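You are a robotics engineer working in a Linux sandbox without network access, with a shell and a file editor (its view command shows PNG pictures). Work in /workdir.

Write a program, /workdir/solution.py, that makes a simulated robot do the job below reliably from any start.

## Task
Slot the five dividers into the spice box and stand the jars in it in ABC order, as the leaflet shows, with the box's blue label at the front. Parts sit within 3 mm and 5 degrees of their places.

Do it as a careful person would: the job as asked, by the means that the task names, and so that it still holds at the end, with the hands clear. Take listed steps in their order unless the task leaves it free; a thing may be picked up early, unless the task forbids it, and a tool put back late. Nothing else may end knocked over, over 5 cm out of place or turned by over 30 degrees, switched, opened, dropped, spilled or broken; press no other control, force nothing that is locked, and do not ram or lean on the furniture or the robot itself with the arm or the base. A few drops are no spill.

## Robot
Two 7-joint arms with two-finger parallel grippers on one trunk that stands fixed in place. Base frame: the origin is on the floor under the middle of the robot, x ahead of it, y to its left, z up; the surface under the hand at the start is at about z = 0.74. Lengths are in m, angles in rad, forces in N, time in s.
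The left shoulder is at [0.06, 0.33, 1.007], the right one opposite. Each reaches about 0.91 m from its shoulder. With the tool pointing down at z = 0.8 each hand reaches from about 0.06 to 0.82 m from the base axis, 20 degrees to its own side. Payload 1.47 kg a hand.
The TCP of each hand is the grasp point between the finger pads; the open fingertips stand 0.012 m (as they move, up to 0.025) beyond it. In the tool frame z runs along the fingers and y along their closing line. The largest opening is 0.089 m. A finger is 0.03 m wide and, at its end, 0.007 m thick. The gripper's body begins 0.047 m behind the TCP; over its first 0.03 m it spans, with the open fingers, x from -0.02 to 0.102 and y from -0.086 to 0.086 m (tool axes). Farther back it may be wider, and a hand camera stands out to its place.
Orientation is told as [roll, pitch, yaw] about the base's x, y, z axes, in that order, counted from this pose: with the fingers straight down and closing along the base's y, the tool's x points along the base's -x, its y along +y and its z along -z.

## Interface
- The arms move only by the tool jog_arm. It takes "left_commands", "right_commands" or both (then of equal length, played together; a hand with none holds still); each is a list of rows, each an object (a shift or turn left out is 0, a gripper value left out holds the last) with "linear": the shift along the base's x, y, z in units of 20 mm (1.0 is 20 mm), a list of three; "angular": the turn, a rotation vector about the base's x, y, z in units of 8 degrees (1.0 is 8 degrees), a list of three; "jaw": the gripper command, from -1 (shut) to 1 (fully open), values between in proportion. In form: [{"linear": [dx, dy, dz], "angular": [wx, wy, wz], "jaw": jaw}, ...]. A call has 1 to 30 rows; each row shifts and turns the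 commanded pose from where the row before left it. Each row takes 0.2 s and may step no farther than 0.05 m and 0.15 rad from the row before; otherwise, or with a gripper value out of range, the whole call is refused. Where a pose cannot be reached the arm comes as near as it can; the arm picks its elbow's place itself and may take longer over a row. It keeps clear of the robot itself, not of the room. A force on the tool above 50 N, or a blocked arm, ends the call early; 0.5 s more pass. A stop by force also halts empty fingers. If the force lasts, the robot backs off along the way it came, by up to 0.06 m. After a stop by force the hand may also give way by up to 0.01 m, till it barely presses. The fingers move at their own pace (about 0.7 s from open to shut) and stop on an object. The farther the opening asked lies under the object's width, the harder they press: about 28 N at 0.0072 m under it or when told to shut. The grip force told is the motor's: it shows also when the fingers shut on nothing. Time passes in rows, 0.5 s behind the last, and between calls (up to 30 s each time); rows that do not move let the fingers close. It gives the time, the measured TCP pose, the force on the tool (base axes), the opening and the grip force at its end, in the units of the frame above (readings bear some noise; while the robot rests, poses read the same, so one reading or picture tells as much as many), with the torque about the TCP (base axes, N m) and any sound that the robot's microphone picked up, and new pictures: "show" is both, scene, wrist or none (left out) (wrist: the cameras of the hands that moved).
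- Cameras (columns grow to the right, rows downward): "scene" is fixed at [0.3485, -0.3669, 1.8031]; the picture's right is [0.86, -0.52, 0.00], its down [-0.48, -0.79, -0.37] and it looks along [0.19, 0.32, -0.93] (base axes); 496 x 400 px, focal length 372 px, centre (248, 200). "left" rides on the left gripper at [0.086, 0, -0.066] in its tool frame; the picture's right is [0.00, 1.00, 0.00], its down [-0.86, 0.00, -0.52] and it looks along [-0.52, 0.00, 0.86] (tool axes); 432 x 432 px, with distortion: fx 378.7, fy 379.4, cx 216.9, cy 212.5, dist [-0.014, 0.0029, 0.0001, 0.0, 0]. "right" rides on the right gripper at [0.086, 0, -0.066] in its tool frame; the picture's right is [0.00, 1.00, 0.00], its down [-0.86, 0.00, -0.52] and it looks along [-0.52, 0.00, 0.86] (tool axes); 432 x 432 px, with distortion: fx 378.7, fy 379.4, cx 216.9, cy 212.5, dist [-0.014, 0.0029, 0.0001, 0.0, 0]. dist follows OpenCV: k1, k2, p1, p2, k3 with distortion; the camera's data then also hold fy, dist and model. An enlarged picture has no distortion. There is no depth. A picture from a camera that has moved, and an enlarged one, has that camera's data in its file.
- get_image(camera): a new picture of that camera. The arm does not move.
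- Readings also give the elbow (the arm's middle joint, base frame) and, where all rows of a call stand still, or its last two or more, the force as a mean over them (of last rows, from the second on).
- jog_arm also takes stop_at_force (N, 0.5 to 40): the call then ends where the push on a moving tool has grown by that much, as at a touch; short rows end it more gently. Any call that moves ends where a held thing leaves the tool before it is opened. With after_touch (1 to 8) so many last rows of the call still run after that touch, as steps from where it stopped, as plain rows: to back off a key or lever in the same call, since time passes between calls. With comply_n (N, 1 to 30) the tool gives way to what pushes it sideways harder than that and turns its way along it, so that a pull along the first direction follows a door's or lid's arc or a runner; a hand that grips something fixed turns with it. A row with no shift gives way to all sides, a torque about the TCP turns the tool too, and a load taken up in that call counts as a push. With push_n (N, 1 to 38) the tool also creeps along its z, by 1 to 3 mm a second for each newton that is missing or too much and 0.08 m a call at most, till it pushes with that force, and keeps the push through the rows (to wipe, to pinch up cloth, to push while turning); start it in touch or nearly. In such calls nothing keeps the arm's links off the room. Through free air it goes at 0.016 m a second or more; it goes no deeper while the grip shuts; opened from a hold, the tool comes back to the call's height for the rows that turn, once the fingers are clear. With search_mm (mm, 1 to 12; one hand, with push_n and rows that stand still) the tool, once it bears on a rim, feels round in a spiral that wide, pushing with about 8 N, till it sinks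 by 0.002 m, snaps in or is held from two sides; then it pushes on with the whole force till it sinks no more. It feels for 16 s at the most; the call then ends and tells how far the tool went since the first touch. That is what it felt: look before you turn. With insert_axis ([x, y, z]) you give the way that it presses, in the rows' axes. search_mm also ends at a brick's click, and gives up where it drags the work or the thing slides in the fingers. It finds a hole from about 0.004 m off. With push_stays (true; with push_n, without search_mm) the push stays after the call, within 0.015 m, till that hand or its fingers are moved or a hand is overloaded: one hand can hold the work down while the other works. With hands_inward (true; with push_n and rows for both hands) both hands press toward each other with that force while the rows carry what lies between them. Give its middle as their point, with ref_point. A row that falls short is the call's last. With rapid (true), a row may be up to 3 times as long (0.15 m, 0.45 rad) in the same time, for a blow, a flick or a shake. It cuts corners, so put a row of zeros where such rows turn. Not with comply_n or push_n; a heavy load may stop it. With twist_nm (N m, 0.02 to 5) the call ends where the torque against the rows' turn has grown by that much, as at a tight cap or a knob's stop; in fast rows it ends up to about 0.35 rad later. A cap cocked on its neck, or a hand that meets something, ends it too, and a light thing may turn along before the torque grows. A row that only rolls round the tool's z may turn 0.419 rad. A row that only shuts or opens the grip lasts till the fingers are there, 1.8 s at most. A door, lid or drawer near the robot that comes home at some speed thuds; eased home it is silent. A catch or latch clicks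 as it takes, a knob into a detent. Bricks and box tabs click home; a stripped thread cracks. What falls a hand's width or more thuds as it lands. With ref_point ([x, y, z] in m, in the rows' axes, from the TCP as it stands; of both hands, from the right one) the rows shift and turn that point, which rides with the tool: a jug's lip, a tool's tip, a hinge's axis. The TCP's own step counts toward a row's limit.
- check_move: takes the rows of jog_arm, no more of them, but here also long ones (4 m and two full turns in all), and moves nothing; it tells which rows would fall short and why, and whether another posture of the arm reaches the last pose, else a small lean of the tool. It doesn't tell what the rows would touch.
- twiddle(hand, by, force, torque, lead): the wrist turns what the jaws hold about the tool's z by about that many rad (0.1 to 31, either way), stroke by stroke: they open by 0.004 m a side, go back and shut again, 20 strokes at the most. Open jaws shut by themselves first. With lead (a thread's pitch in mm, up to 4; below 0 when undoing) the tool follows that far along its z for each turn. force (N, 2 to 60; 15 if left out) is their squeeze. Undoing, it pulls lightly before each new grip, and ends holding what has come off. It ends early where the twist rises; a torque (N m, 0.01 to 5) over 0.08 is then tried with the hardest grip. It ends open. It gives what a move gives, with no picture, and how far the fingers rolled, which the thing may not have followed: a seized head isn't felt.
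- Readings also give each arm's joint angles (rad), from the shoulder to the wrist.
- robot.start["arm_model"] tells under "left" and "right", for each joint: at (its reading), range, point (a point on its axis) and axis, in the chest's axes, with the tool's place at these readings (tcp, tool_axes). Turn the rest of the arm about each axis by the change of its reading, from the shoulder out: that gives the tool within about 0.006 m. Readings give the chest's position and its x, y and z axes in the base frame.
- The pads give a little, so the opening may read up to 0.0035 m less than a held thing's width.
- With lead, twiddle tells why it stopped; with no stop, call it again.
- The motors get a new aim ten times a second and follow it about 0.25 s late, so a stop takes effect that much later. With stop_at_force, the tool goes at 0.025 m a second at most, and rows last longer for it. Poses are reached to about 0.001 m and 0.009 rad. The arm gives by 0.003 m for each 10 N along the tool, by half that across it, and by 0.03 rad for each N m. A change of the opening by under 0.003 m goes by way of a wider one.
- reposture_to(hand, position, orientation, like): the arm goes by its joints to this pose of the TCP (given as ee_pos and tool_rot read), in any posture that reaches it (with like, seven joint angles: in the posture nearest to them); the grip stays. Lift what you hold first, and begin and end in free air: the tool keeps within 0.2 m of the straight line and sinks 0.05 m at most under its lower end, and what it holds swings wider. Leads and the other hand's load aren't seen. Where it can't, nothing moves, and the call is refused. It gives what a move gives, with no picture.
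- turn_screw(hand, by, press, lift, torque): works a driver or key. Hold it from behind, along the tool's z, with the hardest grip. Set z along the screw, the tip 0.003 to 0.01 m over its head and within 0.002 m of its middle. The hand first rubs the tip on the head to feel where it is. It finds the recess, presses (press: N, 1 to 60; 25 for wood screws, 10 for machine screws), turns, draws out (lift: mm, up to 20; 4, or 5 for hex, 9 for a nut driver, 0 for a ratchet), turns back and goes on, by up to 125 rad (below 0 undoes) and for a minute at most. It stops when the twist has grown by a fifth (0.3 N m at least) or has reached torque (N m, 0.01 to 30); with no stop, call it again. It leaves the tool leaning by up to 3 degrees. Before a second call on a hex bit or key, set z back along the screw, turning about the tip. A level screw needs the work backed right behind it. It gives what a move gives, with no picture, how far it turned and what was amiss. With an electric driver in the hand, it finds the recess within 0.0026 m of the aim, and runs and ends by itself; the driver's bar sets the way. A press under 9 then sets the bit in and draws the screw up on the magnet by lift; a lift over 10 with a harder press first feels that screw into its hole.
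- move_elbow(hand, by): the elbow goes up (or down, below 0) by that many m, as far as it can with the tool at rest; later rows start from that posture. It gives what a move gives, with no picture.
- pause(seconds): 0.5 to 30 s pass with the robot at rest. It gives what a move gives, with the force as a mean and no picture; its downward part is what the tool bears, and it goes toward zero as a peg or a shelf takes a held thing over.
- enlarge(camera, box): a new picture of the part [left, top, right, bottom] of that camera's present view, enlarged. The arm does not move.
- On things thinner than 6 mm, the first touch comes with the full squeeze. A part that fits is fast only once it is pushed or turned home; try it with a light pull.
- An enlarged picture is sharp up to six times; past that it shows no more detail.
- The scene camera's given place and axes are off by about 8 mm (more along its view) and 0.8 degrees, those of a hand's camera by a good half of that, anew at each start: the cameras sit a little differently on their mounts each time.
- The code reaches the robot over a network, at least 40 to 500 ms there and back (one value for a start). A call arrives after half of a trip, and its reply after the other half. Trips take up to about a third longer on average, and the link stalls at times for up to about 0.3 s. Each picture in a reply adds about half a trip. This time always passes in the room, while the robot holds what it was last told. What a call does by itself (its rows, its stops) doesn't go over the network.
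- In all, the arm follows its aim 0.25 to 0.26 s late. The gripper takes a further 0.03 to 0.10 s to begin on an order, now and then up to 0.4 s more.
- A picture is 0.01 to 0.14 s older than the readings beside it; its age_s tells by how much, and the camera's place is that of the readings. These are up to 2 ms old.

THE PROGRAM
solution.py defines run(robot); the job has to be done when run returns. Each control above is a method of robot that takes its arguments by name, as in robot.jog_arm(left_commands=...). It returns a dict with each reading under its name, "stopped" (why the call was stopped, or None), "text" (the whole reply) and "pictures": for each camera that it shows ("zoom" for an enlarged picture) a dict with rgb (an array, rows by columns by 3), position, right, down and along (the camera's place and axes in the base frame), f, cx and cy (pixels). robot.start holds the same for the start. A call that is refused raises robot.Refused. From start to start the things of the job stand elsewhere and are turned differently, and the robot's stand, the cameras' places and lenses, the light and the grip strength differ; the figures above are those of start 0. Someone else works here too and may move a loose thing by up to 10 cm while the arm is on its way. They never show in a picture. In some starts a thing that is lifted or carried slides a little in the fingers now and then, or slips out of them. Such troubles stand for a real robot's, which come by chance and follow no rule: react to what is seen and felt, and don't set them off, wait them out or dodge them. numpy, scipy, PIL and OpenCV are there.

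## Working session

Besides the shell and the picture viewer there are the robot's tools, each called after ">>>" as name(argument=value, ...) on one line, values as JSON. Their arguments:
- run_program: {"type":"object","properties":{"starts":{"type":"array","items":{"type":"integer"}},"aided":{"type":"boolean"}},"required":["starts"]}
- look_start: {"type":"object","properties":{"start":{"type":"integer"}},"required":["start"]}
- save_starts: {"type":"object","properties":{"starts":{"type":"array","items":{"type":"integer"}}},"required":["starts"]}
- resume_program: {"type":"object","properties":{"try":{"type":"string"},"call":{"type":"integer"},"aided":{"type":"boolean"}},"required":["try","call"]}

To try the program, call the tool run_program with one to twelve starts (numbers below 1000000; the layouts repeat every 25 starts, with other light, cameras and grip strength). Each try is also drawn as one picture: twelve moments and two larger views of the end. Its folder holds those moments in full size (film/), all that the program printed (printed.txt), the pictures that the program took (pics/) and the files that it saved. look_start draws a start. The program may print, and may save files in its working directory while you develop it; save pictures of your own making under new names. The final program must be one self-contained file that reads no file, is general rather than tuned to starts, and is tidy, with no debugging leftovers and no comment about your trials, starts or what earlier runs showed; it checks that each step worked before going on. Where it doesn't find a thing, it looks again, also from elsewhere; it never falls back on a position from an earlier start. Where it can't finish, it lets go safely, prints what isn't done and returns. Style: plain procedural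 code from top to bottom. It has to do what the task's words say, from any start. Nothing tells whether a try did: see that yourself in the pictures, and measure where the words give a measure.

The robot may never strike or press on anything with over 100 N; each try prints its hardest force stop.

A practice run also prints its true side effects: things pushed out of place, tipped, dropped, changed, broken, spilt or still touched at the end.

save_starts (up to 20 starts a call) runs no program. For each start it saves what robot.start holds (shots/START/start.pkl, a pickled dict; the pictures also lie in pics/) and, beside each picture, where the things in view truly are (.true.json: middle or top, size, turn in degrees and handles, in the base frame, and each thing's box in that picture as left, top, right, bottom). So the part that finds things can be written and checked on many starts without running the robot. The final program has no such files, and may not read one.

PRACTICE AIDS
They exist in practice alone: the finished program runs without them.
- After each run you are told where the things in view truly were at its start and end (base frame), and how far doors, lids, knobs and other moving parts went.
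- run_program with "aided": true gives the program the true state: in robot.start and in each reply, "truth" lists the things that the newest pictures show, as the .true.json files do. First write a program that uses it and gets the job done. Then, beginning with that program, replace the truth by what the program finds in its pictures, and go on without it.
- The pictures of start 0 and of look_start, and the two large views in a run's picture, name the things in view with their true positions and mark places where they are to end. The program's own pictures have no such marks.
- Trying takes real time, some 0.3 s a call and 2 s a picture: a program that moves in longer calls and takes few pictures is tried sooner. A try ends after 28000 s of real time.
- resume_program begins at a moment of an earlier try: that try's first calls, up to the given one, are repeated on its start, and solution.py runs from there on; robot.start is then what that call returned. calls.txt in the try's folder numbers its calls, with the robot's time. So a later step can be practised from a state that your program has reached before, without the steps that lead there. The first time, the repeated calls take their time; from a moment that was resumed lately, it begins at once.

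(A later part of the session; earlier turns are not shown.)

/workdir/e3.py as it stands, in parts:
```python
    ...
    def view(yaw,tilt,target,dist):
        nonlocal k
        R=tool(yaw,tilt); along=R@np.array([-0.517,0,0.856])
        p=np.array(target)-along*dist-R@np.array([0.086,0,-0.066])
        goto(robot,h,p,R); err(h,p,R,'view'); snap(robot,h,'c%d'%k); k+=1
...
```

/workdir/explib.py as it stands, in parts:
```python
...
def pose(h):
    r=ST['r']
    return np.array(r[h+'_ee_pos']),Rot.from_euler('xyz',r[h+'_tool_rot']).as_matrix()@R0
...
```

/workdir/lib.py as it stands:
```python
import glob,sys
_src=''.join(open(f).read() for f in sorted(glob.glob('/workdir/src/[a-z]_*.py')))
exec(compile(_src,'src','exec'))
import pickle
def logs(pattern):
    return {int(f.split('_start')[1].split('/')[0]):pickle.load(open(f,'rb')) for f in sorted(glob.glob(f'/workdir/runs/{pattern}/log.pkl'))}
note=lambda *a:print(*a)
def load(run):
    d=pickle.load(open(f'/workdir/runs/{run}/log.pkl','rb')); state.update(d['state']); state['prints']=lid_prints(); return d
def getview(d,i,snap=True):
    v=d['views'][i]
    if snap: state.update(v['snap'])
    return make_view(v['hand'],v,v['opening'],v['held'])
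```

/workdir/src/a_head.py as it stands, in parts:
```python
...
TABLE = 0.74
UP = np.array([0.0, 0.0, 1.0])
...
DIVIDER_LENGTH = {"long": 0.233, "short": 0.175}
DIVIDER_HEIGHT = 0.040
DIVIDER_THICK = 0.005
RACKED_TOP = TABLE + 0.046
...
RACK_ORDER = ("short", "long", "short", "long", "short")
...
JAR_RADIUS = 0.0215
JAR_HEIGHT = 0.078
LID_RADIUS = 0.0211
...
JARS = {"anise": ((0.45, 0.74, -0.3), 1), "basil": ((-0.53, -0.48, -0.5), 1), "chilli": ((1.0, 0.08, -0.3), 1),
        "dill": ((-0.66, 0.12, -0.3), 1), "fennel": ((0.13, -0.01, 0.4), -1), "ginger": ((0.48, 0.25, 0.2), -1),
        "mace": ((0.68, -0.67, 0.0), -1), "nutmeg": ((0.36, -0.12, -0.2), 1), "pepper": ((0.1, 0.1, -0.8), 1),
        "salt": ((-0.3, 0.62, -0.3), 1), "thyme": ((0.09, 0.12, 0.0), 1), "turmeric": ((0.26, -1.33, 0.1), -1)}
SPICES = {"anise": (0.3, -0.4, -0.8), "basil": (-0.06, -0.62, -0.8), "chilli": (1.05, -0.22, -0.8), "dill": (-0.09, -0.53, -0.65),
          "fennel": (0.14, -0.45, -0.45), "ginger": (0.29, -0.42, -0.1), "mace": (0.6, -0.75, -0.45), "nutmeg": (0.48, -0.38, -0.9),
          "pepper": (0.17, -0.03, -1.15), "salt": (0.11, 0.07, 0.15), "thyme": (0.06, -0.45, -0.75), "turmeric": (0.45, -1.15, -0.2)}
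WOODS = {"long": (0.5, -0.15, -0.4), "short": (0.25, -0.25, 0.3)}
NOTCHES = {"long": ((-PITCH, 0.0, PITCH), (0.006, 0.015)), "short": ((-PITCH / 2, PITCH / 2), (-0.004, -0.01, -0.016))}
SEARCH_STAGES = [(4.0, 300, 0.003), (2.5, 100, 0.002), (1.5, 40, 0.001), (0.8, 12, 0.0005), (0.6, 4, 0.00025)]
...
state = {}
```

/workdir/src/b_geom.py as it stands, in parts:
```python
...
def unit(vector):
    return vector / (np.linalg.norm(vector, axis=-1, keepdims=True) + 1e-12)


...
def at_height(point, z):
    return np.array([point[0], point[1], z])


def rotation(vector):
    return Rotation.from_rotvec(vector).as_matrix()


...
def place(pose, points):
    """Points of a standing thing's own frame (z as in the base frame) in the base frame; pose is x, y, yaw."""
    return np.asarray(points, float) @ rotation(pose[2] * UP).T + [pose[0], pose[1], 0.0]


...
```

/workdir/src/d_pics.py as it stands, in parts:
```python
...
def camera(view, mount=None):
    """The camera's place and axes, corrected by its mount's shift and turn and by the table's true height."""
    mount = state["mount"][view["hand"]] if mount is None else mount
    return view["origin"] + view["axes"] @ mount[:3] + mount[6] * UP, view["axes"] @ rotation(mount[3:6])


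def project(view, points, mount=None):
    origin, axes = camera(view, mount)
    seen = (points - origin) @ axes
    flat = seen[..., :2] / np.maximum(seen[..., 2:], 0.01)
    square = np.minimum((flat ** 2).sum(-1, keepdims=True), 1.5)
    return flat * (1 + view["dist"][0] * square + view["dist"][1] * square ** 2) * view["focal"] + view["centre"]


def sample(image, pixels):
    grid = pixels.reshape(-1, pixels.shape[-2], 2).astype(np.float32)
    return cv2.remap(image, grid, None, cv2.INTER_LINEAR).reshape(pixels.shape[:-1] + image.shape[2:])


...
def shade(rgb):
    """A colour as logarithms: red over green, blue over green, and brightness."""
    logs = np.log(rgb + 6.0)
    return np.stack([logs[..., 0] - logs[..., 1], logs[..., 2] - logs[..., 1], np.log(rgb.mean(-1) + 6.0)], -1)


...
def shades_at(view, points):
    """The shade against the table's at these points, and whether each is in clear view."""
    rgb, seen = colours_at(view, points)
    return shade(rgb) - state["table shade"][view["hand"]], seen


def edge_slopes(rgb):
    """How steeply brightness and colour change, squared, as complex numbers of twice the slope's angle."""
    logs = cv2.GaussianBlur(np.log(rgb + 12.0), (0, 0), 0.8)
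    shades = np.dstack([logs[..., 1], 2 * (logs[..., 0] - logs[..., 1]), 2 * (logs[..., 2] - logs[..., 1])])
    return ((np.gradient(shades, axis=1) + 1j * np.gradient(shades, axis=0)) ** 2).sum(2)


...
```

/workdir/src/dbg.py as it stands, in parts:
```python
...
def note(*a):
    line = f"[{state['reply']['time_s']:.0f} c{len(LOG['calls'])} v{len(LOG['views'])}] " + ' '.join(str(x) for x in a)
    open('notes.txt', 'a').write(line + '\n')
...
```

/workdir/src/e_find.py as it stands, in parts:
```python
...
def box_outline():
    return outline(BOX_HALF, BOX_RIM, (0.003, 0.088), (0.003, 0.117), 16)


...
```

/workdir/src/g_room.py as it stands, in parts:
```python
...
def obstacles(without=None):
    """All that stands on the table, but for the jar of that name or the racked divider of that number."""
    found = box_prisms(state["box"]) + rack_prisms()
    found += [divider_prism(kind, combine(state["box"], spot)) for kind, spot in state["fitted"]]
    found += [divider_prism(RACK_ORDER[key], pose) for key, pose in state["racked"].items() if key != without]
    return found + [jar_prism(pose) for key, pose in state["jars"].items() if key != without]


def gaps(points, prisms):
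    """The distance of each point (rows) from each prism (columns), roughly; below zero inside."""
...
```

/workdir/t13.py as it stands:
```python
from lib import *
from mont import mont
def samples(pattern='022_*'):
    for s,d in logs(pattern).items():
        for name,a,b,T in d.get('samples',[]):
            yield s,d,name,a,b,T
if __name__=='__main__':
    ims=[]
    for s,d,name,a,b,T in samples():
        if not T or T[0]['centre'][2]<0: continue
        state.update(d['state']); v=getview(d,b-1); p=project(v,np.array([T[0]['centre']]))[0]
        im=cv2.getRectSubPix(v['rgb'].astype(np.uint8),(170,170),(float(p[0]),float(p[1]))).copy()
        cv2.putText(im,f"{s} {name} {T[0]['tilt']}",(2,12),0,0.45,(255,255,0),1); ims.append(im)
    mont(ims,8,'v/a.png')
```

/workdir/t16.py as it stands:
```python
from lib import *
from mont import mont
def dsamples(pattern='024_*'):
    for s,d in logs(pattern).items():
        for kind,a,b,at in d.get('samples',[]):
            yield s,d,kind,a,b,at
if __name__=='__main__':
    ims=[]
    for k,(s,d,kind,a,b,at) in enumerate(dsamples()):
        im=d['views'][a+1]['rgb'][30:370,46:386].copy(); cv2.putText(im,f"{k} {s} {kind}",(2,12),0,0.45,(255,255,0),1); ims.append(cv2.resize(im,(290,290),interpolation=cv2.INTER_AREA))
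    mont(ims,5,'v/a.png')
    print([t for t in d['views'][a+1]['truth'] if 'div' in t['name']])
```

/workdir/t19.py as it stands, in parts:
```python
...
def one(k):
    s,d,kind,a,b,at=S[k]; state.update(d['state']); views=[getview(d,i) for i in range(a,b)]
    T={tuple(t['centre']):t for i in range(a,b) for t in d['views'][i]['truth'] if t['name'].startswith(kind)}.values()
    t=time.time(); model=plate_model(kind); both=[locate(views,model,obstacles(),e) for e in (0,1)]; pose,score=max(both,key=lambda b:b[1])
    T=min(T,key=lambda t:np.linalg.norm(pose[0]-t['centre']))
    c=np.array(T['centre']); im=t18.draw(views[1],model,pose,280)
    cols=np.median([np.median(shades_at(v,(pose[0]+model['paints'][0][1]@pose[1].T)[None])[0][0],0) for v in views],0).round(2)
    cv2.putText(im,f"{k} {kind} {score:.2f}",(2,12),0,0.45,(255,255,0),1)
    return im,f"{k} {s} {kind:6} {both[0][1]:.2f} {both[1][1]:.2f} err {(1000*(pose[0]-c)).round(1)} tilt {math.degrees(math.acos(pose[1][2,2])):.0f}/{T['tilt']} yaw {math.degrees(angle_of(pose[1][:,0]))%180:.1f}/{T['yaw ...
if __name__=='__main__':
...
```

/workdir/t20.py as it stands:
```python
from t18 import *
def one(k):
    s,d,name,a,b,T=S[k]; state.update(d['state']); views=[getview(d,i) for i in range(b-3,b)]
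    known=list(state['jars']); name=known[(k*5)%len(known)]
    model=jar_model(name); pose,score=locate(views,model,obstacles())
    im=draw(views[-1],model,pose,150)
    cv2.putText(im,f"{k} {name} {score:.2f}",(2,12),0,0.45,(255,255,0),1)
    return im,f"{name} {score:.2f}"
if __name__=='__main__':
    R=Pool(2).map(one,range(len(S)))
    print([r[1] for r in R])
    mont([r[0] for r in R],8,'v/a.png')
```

View /workdir/v/a.png

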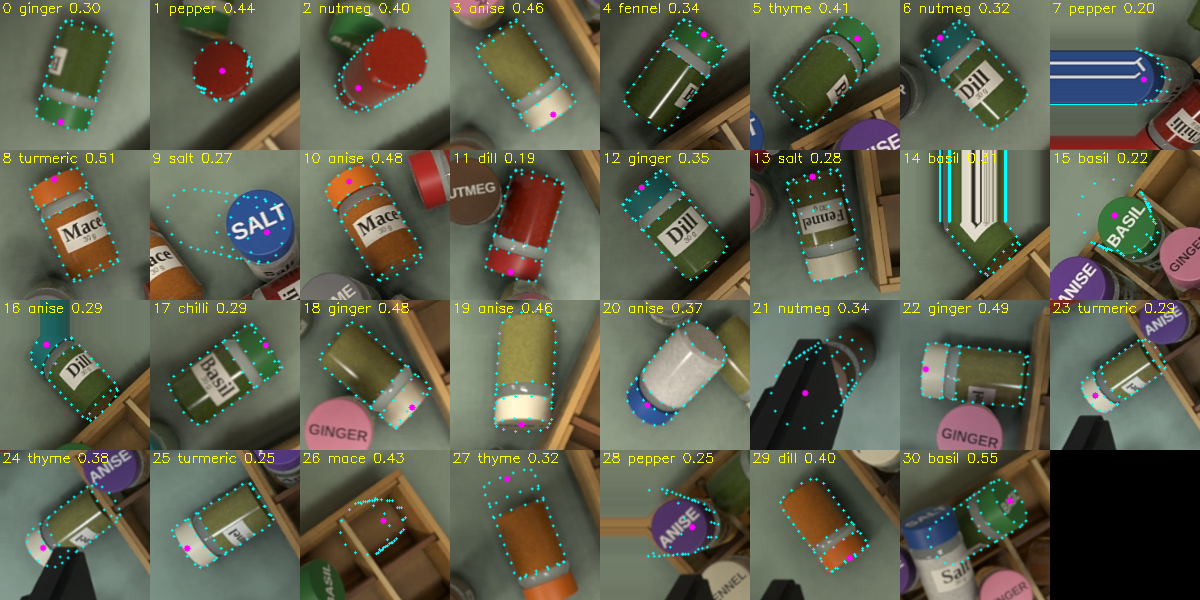

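```bash
cd /workdir && cp -r src src_bak_023 && cat > src/g_spot.py <<'E'
# ---------------------------------------------------------------- finding a part in any pose

def divider_model(kind):
    """A divider with x along it and z toward its top.

    Its edges are rows of a point, a direction and the normals of the two faces that meet there.
    """
    half, (x, y, z) = np.array([DIVIDER_LENGTH[kind], DIVIDER_THICK, DIVIDER_HEIGHT]) / 2, np.eye(3)
    edges, spots = [], []
    for face, sign in itertools.product((y, -y), (1, -1)):
        edges += [(half * (t * x + face + sign * z), x, face, sign * z) for t in np.linspace(-0.92, 0.92, 8)]
        edges += [(half * (sign * x + face + t * z), z, face, sign * x) for t in np.linspace(-0.7, 0.7, 4)]
        for notch, depth in itertools.product(*NOTCHES[kind]):
            edges.append((half * face + (notch + sign * 0.0027) * x + depth * z, z, face, face))
        spots += [half * (t * x + face + 0.6 * sign * z) for t in (-0.88, 0.15, 0.88)]
    return {"name": kind + " divider", "round": False, "half": half, "edges": np.array(edges), "sure": 0.67,
            "paints": [(WOODS[kind], np.array(spots))], "turns": [np.eye(3), rotation(math.pi * z)]}


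def jar_model(name):
    """A jar with x from its foot to its lid; its edges are those seen from its y side."""
    half, (x, y, z) = np.array([JAR_HEIGHT / 2, JAR_RADIUS, JAR_RADIUS]), np.eye(3)
    edges = [(t * x + side * JAR_RADIUS * z, x, y, y) for t in np.r_[-0.033:0.016:0.008, 0.026, 0.034] for side in (1, -1)]
    for angle in np.radians(np.arange(15, 360, 30)):
        out = math.sin(angle) * y + math.cos(angle) * z
        rings = (-0.039, 0.0195, -x), (0.013, JAR_RADIUS, out), (0.023, LID_RADIUS, out), (0.039, 0.0205, x)
        edges += [(t * x + radius * out, np.cross(x, out), out, other) for t, radius, other in rings]
    around = JAR_RADIUS * np.array([y, 0.7 * (y + z), 0.7 * (y - z)])
    paints = [(JARS[name][0], around + 0.031 * x), (SPICES[name], np.r_[around - 0.03 * x, around + 0.008 * x])]
    return {"name": name + " jar", "round": True, "half": half, "edges": np.array(edges), "sure": 0.46,
            "paints": paints, "turns": rotation(np.radians(np.arange(0, 360, 15))[:, None] * x)}


def edge_field(view, prisms):
    """The picture's edges as complex numbers of twice their normal's angle, less those of the known boards."""
    weight = cv2.erode(view["clear"], np.ones((3, 3)))
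    for x, y, yaw, half_x, half_y, radius, top in prisms:
        if min(half_x, half_y) < 0.006 and radius == 0:
            corners = place((x, y, yaw), [(a * half_x, b * half_y, top) for a, b in ((1, 1), (1, -1), (-1, -1), (-1, 1))])
            cv2.polylines(weight, [np.rint(project(view, corners)).astype(np.int32)], True, 0.0, 3)
    slope = edge_slopes(view["rgb"])
    return weight * slope / (cv2.dilate(np.abs(slope), np.ones((3, 3))) + 0.001)


def likeness(view, colour):
    """How like this shade each pixel is, from -1 to 1, whether it lies in light or in shadow."""
    shades = shade(cv2.blur(view["rgb"], (3, 3))) - state["table shade"][view["hand"]]
    wanted = np.array(colour[:2])
    depth = np.clip(shades[..., :2] @ wanted / (wanted @ wanted), 0.6, 1.6)
    misfit = np.dstack([shades[..., :2] - depth[..., None] * wanted, 0.15 * (shades[..., 2] - colour[2])])
    allowed = 0.1 + 0.15 * np.linalg.norm(wanted)
    return (view["clear"] * (2 / (1 + (misfit ** 2).sum(2) / allowed ** 2) - 1)).astype(np.float32)


def smoothed(field, blur):
    """An edge field as two planes, blurred, with its crests kept about one high."""
    return cv2.GaussianBlur(np.dstack([field.real, field.imag]), (0, 0), blur) * max(0.55 * blur, 1)


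def pose_scores(view, field, paints, model, centres, axes, least_seen=1.0):
    """How well poses of a part fit a view's edges and colours; at least that share of its edges is to be in view."""
    sight = unit(camera(view)[0] - centres)
    if model["round"]:
        across = unit(np.cross(axes[..., 0], sight))
        axes = np.stack([axes[..., 0], np.cross(across, axes[..., 0]), across], -1)
    to_base, sight, edges = axes.transpose(0, 2, 1), (sight[:, None] @ axes)[:, 0], model["edges"]
    points = centres[:, None] + edges[:, 0] @ to_base
    pixels = project(view, points)
    along = (project(view, points + 0.001 * edges[:, 1] @ to_base) - pixels) @ [1, 1j]
    weight = np.abs(along) * ((sight @ edges[:, 2].T > 0) | (sight @ edges[:, 3].T > 0))
    agree = -(sample(field, pixels) @ [1, 1j] * np.exp(-2j * np.angle(along))).real
    counted = np.maximum((weight * sample(view["clear"], pixels)).sum(1), least_seen * weight.sum(1))
    score = (weight * agree).sum(1) / counted
    for paint, (_, spots) in zip(paints, model["paints"]):
        score += 0.3 / len(paints) * sample(paint, project(view, centres[:, None] + spots @ to_base)).mean(1)
    return score


def sunk(model, centres, axes, prisms):
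    """How deep each pose puts the part into the table or into these obstacles."""
    half = model["half"]
    spine = centres[:, None] + np.linspace(-0.8, 0.8, 5)[:, None] * half[0] * axes[:, None, :, 0]
    inside = 0.6 * half[1] - gaps(spine.reshape(-1, 3), prisms).min(1).reshape(-1, 5).mean(1)
    down = np.abs(axes[:, 2]) * half
    girth = np.hypot(down[:, 1], down[:, 2]) if model["round"] else down[:, 1] + down[:, 2]
    return np.maximum(inside, 0) + np.maximum(TABLE + down[:, 0] + girth - centres[:, 2], 0)


def edge_guesses(view, field, paints, model, random, count=20000):
    """Random poses that lay one of the part's long edges on an edge in the picture, beside its colour."""
    weight = np.abs(field) ** 2 * (cv2.dilate(np.max(paints, 0), np.ones((9, 9))) + 1.05) ** 2
    rows, columns = np.divmod(random.choice(weight.size, count, p=(weight / weight.sum()).ravel()), weight.shape[1])
    origin, axes = camera(view)
    rays = np.c_[(np.c_[columns, rows] - view["centre"]) / view["focal"], np.ones(count)] @ axes.T
    angle = np.angle(smoothed(field, 1.5)[rows, columns] @ [1, 1j]) / 2
    level = unit(np.cross(np.cross(rays, np.c_[-np.sin(angle), np.cos(angle)] @ axes[:, :2].T), UP))
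    tilt, roll = random.normal(size=(2, count, 1)) * random.integers(2, size=(2, count, 1))
    tilt *= 0.8 if model["round"] else 0.15
    long = unit(np.cos(tilt) * level + np.sin(tilt) * unit(rays)) * random.choice([-1, 1], (count, 1))
    wide = unit(np.cross(long, UP)) * random.choice([-1, 1], (count, 1))
    if not model["round"]:
        wide[::2] = unit(UP - long * long[:, 2:] + 0.4 * roll * wide)[::2]
    height = TABLE + model["half"][1] + model["half"][2] * wide[:, 2] + 0.11 * random.random(count) ** 2
    points = origin + rays * ((height - origin[2]) / np.minimum(rays[:, 2], -0.1))[:, None]
    centres = points + random.uniform(-1, 1, (count, 1)) * model["half"][0] * long - model["half"][2] * wide
    return centres, np.stack([long, np.cross(wide, long), wide], -1)


def nudged(centres, axes, size, model, random):
    """Poses shifted and turned at random, each in a few of its six ways, and now and then turned over."""
    count = len(centres)
    steps = size * random.normal(size=(count, 6)) * (random.random((count, 6)) < 0.45) * [3, 2, 1, 3, 1, 1.5]
    turns = steps[:, 3:] / model["half"][[2, 0, 0]]
    turns += math.pi * np.eye(3)[random.integers(2, size=count)] * (random.random((count, 1)) < 0.06)
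    return centres + (axes @ steps[:, :3, None])[..., 0], axes @ rotation(turns)


def locate(views, model, prisms):
    """The pose (middle, axes) in which a part fits these views best, and its score.

    Many guesses are bettered side by side, on ever sharper edges, while the poorer ones are left behind.
    """
    random = np.random.default_rng(0)
    sharp = [edge_field(view, [] if model["round"] else prisms) for view in views]
    paints = [[likeness(view, colour) for colour, _ in model["paints"]] for view in views]

    def rate(centres, axes, fields):
        fits = [pose_scores(*sight, model, centres, axes) for sight in zip(views, fields, paints)]
        return np.mean(fits, 0) - 30 * sunk(model, centres, axes, prisms)

    guesses = [edge_guesses(*sight, model, random) for sight in zip(views, sharp, paints)]
    scores = np.concatenate([rate(*guess, [smoothed(field, 4.0) for field in sharp]) for guess in guesses])
    centres, axes = map(np.concatenate, zip(*guesses))
    for blur, kept, size in SEARCH_STAGES:
        fields, order = [smoothed(field, blur) for field in sharp], np.argsort(-scores)
        distinct = np.sort(np.unique(np.rint(centres[order] / (8 * size)), axis=0, return_index=True)[1])
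        centres, axes = centres[order[distinct[:kept]]], axes[order[distinct[:kept]]]
        scores, parents = rate(centres, axes, fields), np.arange(2400) % len(centres)
        for _ in range(6):
            children = nudged(centres[parents], axes[parents], size, model, random)
            for parent, *child in zip(parents, rate(*children, fields), *children):
                if child[0] > scores[parent]:
                    scores[parent], centres[parent], axes[parent] = child
    return (centres[scores.argmax()], axes[scores.argmax()]), scores.max()


def seen_shift(view, model, pose, direction, most):
    """How far a close view shows a part shifted from its pose in this direction; None if it doesn't show it."""
    steps = np.linspace(-most, most, 61)
    scores = pose_scores(view, smoothed(edge_field(view, []), 2.0), [], model, pose[0] + steps[:, None] * direction,
                         np.tile(pose[1], (len(steps), 1, 1)), 0.1)
    note('  hover', model.get("name"), round(scores.max(), 2), round(1000 * steps[scores.argmax()], 1))  #dbg
    state['dbg'] = scores  #dbg
    return steps[scores.argmax()] if scores.max() > 0.25 else None


E
python - <<'E'
s=open('/workdir/t19.py').read()
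s=s.replace("both=[locate(views,model,obstacles(),e) for e in (0,1)]; pose,score=max(both,key=lambda b:b[1])","pose,score=locate(views,model,obstacles())").replace("{both[0][1]:.2f} {both[1][1]:.2f}","{score:.2f}").replace('plate_model','divider_model')
open('/workdir/t19.py','w').write(s)
E
OMP_NUM_THREADS=1 python t19.py | cut -c1-70;  OMP_NUM_THREADS=1 python t18.py | cut -c1-56 | paste - - ; OMP_NUM_THREADS=1 python t20.py
```

```text
0 225 long   0.81 err [-1.1  0.  -0.5] tilt 179/0 yaw 78.5/79.0 t 6.3 
1 225 long   0.75 err [-0.8 -1.2 -2.6] tilt 179/0 yaw 78.8/79.0 t 6.9 
2 225 short  0.78 err [-1.3  0.5  1.5] tilt 179/0 yaw 75.7/76.0 t 6.4 
3 225 short  0.83 err [-0.9  0.5  0.5] tilt 94/93 yaw 11.4/12.0 t 6.6 
4 225 short  0.83 err [-0.9  1.2  1.9] tilt 2/0 yaw 75.8/76.0 t 6.2 [ 
5 226 short  0.77 err [-0.4  0.3  1. ] tilt 9/9 yaw 56.5/57.0 t 7.0 [ 
6 226 short  0.71 err [-0.2 -0.2  1.4] tilt 90/90 yaw 7.9/8.0 t 6.1 [ 
7 226 short  0.95 err [-1.2 -0.4  2.2] tilt 89/90 yaw 58.0/58.0 t 6.8 
8 227 short  0.77 err [0.9 1.  1.5] tilt 19/20 yaw 31.4/31.0 t 6.7 [ 0
9 227 short  0.85 err [0.3 0.5 2.7] tilt 86/90 yaw 10.8/11.0 t 6.3 [ 0
10 227 short  1.02 err [0.3 0.7 1.3] tilt 90/90 yaw 36.7/37.0 t 6.6 [ 
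11 228 short  0.81 err [0.7 0.8 1.5] tilt 90/90 yaw 37.2/37.0 t 6.5 [ 
12 228 short  0.83 err [ 0.7 -0.2  0.7] tilt 90/91 yaw 10.8/11.0 t 6.5
13 228 short  0.84 err [0.9 0.3 0.5] tilt 0/0 yaw 31.0/31.0 t 6.7 [ 0.
14 235 short  0.73 err [-0.4  0.4  0.4] tilt 0/0 yaw 60.5/61.0 t 6.3 [
15 235 short  0.97 err [-1.2  1.1  2. ] tilt 90/90 yaw 179.4/0.0 t 6.9
16 235 short  0.96 err [-1.2  0.9  1.6] tilt 90/90 yaw 179.5/0.0 t 6.2
17 240 short  0.85 err [0.1 0.4 2.1] tilt 90/90 yaw 17.1/17.0 t 6.3 [ 
18 240 short  0.84 err [0.2 0.3 1.9] tilt 90/90 yaw 17.1/17.0 t 5.8 [ 
19 240 short  0.86 err [0.4 0.2 1.3] tilt 89/90 yaw 51.1/51.0 t 5.9 [ 
0 200 basil    0.80 err [ 0.5  0.7 -0.4] tilt 90/90 t 6.	1 200 chilli   0.60 err [0.3 0.9 0.9] tilt 2/180 t 6.4 [
2 200 dill     0.83 err [-0.4 -0.4  0.2] tilt 91/90 t 6.	3 200 fennel   0.81 err [ 0.1 -0.1  0.3] tilt 89/90 t 6.
4 201 basil    0.79 err [ 0.3 -0.5 -0.2] tilt 90/90 t 5.	5 201 chilli   0.77 err [ 1.1 -0.6 -0.5] tilt 90/90 t 5.
6 201 dill     0.82 err [ 0.5 -0.9 -0.4] tilt 90/90 t 5.	7 201 ginger   0.80 err [ 0.6 -1.  -0.1] tilt 89/90 t 6.
8 201 mace     0.82 err [ 0.9 -0.4 -0.5] tilt 90/90 t 6.	9 201 pepper   0.61 err [ 0.2 -0.7 -0.5] tilt 90/90 t 5.
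10 201 salt     0.74 err [0.8 0.  0.1] tilt 91/90 t 5.9 	11 209 chilli   0.65 err [ 1.1  0.7 -0.5] tilt 90/90 t 6
12 209 dill     0.82 err [ 0.7 -0.5 -0.4] tilt 90/90 t 5	13 209 fennel   0.73 err [0.8 0.4 0. ] tilt 89/90 t 6.2 
14 209 mace     0.59 err [-0.   0.4 -1.7] tilt 131/126 t	15 209 nutmeg   0.56 err [ 0.9  0.1 -1.1] tilt 120/121 t
16 209 salt     0.66 err [ 0.2 -0.2  0.7] tilt 58/60 t 6	17 210 basil    0.83 err [0.2 0.1 0.5] tilt 88/90 t 6.2 
18 210 fennel   0.70 err [0.2 1.  0.9] tilt 89/90 t 6.0 	19 210 pepper   0.64 err [0.1 0.9 1.2] tilt 89/90 t 5.8 
20 210 salt     0.81 err [-0.2  0.2  1.1] tilt 122/123 t	21 211 chilli   0.73 err [-0.3 -0.7  0.4] tilt 89/90 t 6
22 211 fennel   0.77 err [-0.7 -0.9 -0.3] tilt 90/90 t 5	23 211 mace     0.59 err [2.3 0.2 2.3] tilt 8/0 t 5.8 [ 
24 211 nutmeg   0.51 err [1.  1.4 1.8] tilt 23/19 t 5.7 	25 211 salt     0.77 err [-0.6 -0.4  0.3] tilt 52/53 t 5
26 218 basil    0.90 err [ 0.2 -0.8  0.7] tilt 51/52 t 5	27 218 mace     0.77 err [0.3 0.  0.2] tilt 91/90 t 5.8 
28 218 nutmeg   0.61 err [-0.1 -0.2  0.6] tilt 54/54 t 5	29 218 pepper   0.65 err [-0.3 -0.8 -0.5] tilt 53/55 t 6
30 218 salt     0.68 err [ 0.2 -0.1  1.6] tilt 65/67 t 6	
['ginger 0.30', 'pepper 0.41', 'nutmeg 0.40', 'anise 0.46', 'fennel 0.34', 'thyme 0.41', 'nutmeg 0.33', 'pepper 0.29', 'turmeric 0.51', 'salt 0.27', 'anise 0.48', 'dill 0.19', 'ginger 0.35', 'salt 0.29', 'basil 0.35', 'basil 0.29', 'anise 0.32', 'chilli 0.29', 'ginger 0.47', 'anise 0.47', 'anise 0.33', 'nutmeg 0.50', 'ginger 0.51', 'turmeric 0.39', 'thyme 0.40', 'turmeric 0.39', 'mace 0.48', 'thyme 0.32', 'pepper 0.28', 'dill 0.46', 'basil 0.66']
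```

```bash
cd /workdir && cat > t21.py <<'E'
from lib import *
note=lambda *a:None
np.set_printoptions(suppress=True,linewidth=200)
def rim_model():
    points,normals=box_outline(); ups=np.tile(UP,(len(points),1))
    return {"round":False,"edges":np.stack([points,np.cross(normals,UP),ups,ups],1),"paints":[]}
for pat in ('023_*','022_*'):
  for s,d in logs(pat).items():
    state.update(d['state']); out=[]
    for i,v in enumerate(d['views']):
        view=None
        if v['tag'].startswith('take_divider') and v['opening']>0.02:
            view=getview(d,i); key=min(state['racked'],key=lambda k:np.linalg.norm(state['racked'][k][:2]-v['tool'][0][:2])); p=state['racked'][key]
            pose=at_height(p,RACKED_TOP-0.02),rotation(p[2]*UP); m=divider_model(RACK_ORDER[key])
        if v['tag'].startswith('slide_box'):
            view=getview(d,i); p=state['box']; pose=at_height(p,0),rotation(p[2]*UP); m=rim_model()
        if view is None: continue
        sh=seen_shift(view,m,pose,v['tool'][1][:,1],0.012); sc=state['dbg']
        out.append(f"{v['tag'][0]}{sc.max():.2f}/{np.median(sc):.2f}@{1000*(sh if sh is not None else 9):.1f}")
    print(s,' '.join(out))
E
python t21.py
```

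```text
  hover None 0.54 0.0
  hover long divider 0.37 0.0
  hover long divider 0.39 0.0
  hover short divider 0.44 0.0
  hover short divider 0.43 0.0
  hover short divider 0.43 0.0
309 s0.54/0.13@0.0 t0.37/0.04@0.0 t0.39/0.08@0.0 t0.44/0.11@0.0 t0.43/0.05@0.0 t0.43/0.09@0.0
  hover None 0.58 -0.4
  hover long divider 0.38 0.0
  hover long divider 0.39 -0.4
  hover short divider 0.44 0.0
  hover short divider 0.43 0.0
  hover short divider 0.43 0.0
310 s0.58/0.18@-0.4 t0.38/0.05@0.0 t0.39/0.07@-0.4 t0.44/0.12@0.0 t0.43/0.06@0.0 t0.43/0.10@0.0
  hover None 0.57 0.0
  hover long divider 0.42 0.4
  hover long divider 0.46 0.4
  hover short divider 0.43 0.0
  hover short divider 0.42 0.0
  hover short divider 0.43 0.4
311 s0.57/0.21@0.0 t0.42/0.08@0.4 t0.46/0.12@0.4 t0.43/0.13@0.0 t0.42/0.07@0.0 t0.43/0.11@0.4
  hover None 0.57 0.4
  hover long divider 0.44 -0.4
  hover long divider 0.34 -5.2
  hover long divider 0.36 -5.2
  hover long divider 0.34 -5.2
  hover long divider 0.38 -5.6
313 s0.57/0.19@0.4 t0.44/0.10@-0.4 t0.34/0.04@-5.2 t0.36/0.04@-5.2 t0.34/0.05@-5.2 t0.38/0.04@-5.6
  hover None 0.57 0.4
  hover long divider 0.41 0.0
  hover long divider 0.41 0.0
  hover short divider 0.39 0.4
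  hover short divider 0.41 0.0
  hover short divider 0.42 0.4
314 s0.57/0.18@0.4 t0.41/0.06@0.0 t0.41/0.10@0.0 t0.39/0.12@0.4 t0.41/0.06@0.0 t0.42/0.08@0.4
  hover None 0.56 0.0
  hover long divider 0.42 -0.4
  hover long divider 0.4 0.4
  hover short divider 0.41 0.0
  hover short divider 0.41 -0.4
  hover short divider 0.42 -0.4
315 s0.56/0.18@0.0 t0.42/0.06@-0.4 t0.40/0.13@0.4 t0.41/0.11@0.0 t0.41/0.06@-0.4 t0.42/0.06@-0.4
  hover None 0.58 0.0
  hover long divider 0.35 0.4
  hover long divider 0.46 0.4
  hover short divider 0.47 0.8
  hover short divider 0.48 0.4
  hover short divider 0.42 -5.2
316 s0.58/0.15@0.0 t0.35/0.03@0.4 t0.46/0.20@0.4 t0.47/0.20@0.8 t0.48/0.13@0.4 t0.42/0.23@-5.2
  hover None 0.58 0.8
  hover long divider 0.39 0.0
  hover long divider 0.41 0.4
  hover short divider 0.41 0.0
  hover short divider 0.46 0.0
319 s0.58/0.14@0.8 t0.39/0.09@0.0 t0.41/0.13@0.4 t0.41/0.17@0.0 t0.46/0.20@0.0
  hover None 0.59 0.0
  hover long divider 0.44 0.4
  hover long divider 0.44 0.4
  hover short divider 0.44 0.4
  hover short divider 0.44 0.0
  hover short divider 0.45 0.4
  hover short divider 0.44 0.0
320 s0.59/0.20@0.0 t0.44/0.08@0.4 t0.44/0.12@0.4 t0.44/0.12@0.4 t0.44/0.08@0.0 t0.45/0.11@0.4 t0.44/0.11@0.0
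  hover None 0.56 0.0
  hover long divider 0.41 0.0
  hover long divider 0.4 0.4
  hover long divider 0.35 0.0
  hover long divider 0.4 0.4
  hover long divider 0.36 0.0
  hover long divider 0.36 0.4
321 s0.56/0.18@0.0 t0.41/0.20@0.0 t0.40/0.18@0.4 t0.35/0.13@0.0 t0.40/0.17@0.4 t0.36/0.12@0.0 t0.36/0.12@0.4
  hover None 0.57 0.8
  hover long divider 0.45 0.0
  hover long divider 0.45 0.0
  hover short divider 0.47 0.0
  hover short divider 0.46 0.0
  hover short divider 0.46 0.0
322 s0.57/0.23@0.8 t0.45/0.13@0.0 t0.45/0.13@0.0 t0.47/0.17@0.0 t0.46/0.11@0.0 t0.46/0.13@0.0
  hover None 0.55 -0.4
  hover long divider 0.36 0.0
  hover long divider 0.38 0.0
  hover short divider 0.38 0.0
  hover short divider 0.41 0.4
  hover short divider 0.42 -0.4
323 s0.55/0.19@-0.4 t0.36/0.03@0.0 t0.38/0.03@0.0 t0.38/0.09@0.0 t0.41/0.06@0.4 t0.42/0.09@-0.4
  hover None 0.59 -0.8
  hover long divider 0.42 0.0
  hover long divider 0.41 0.0
  hover short divider 0.43 0.0
  hover short divider 0.41 -0.4
  hover short divider 0.44 0.0
200 s0.59/0.16@-0.8 t0.42/0.06@0.0 t0.41/0.07@0.0 t0.43/0.12@0.0 t0.41/0.06@-0.4 t0.44/0.09@0.0
  hover None 0.57 -0.4
  hover None 0.54 0.0
  hover long divider 0.42 0.0
  hover long divider 0.4 0.0
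  hover short divider 0.41 0.0
  hover short divider 0.41 0.0
  hover short divider 0.43 0.0
201 s0.57/0.17@-0.4 s0.54/0.16@0.0 t0.42/0.04@0.0 t0.40/0.07@0.0 t0.41/0.13@0.0 t0.41/0.08@0.0 t0.43/0.10@0.0
  hover None 0.57 -0.4
  hover long divider 0.39 0.0
  hover long divider 0.44 0.0
  hover short divider 0.43 -0.4
  hover short divider 0.43 0.4
  hover short divider 0.45 0.0
209 s0.57/0.20@-0.4 t0.39/0.06@0.0 t0.44/0.11@0.0 t0.43/0.12@-0.4 t0.43/0.08@0.4 t0.45/0.09@0.0
  hover None 0.6 -0.8
  hover long divider 0.39 0.0
  hover long divider 0.44 0.0
  hover short divider 0.43 0.0
  hover short divider 0.44 0.0
  hover short divider 0.45 0.0
  hover short divider 0.43 0.4
210 s0.60/0.15@-0.8 t0.39/0.04@0.0 t0.44/0.08@0.0 t0.43/0.11@0.0 t0.44/0.05@0.0 t0.45/0.12@0.0 t0.43/0.10@0.4
  hover None 0.56 0.8
  hover None 0.58 0.4
  hover long divider 0.44 0.4
  hover long divider 0.41 0.4
  hover short divider 0.43 0.4
  hover short divider 0.41 0.4
  hover short divider 0.43 0.4
  hover short divider 0.42 0.0
211 s0.56/0.19@0.8 s0.58/0.13@0.4 t0.44/0.08@0.4 t0.41/0.11@0.4 t0.43/0.13@0.4 t0.41/0.07@0.4 t0.43/0.10@0.4 t0.42/0.10@0.0
  hover None 0.57 0.4
  hover long divider 0.41 0.4
  hover long divider 0.45 0.0
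  hover short divider 0.47 -0.4
  hover short divider 0.49 0.0
  hover short divider 0.47 0.0
218 s0.57/0.17@0.4 t0.41/0.08@0.4 t0.45/0.06@0.0 t0.47/0.18@-0.4 t0.49/0.14@0.0 t0.47/0.23@0.0
```

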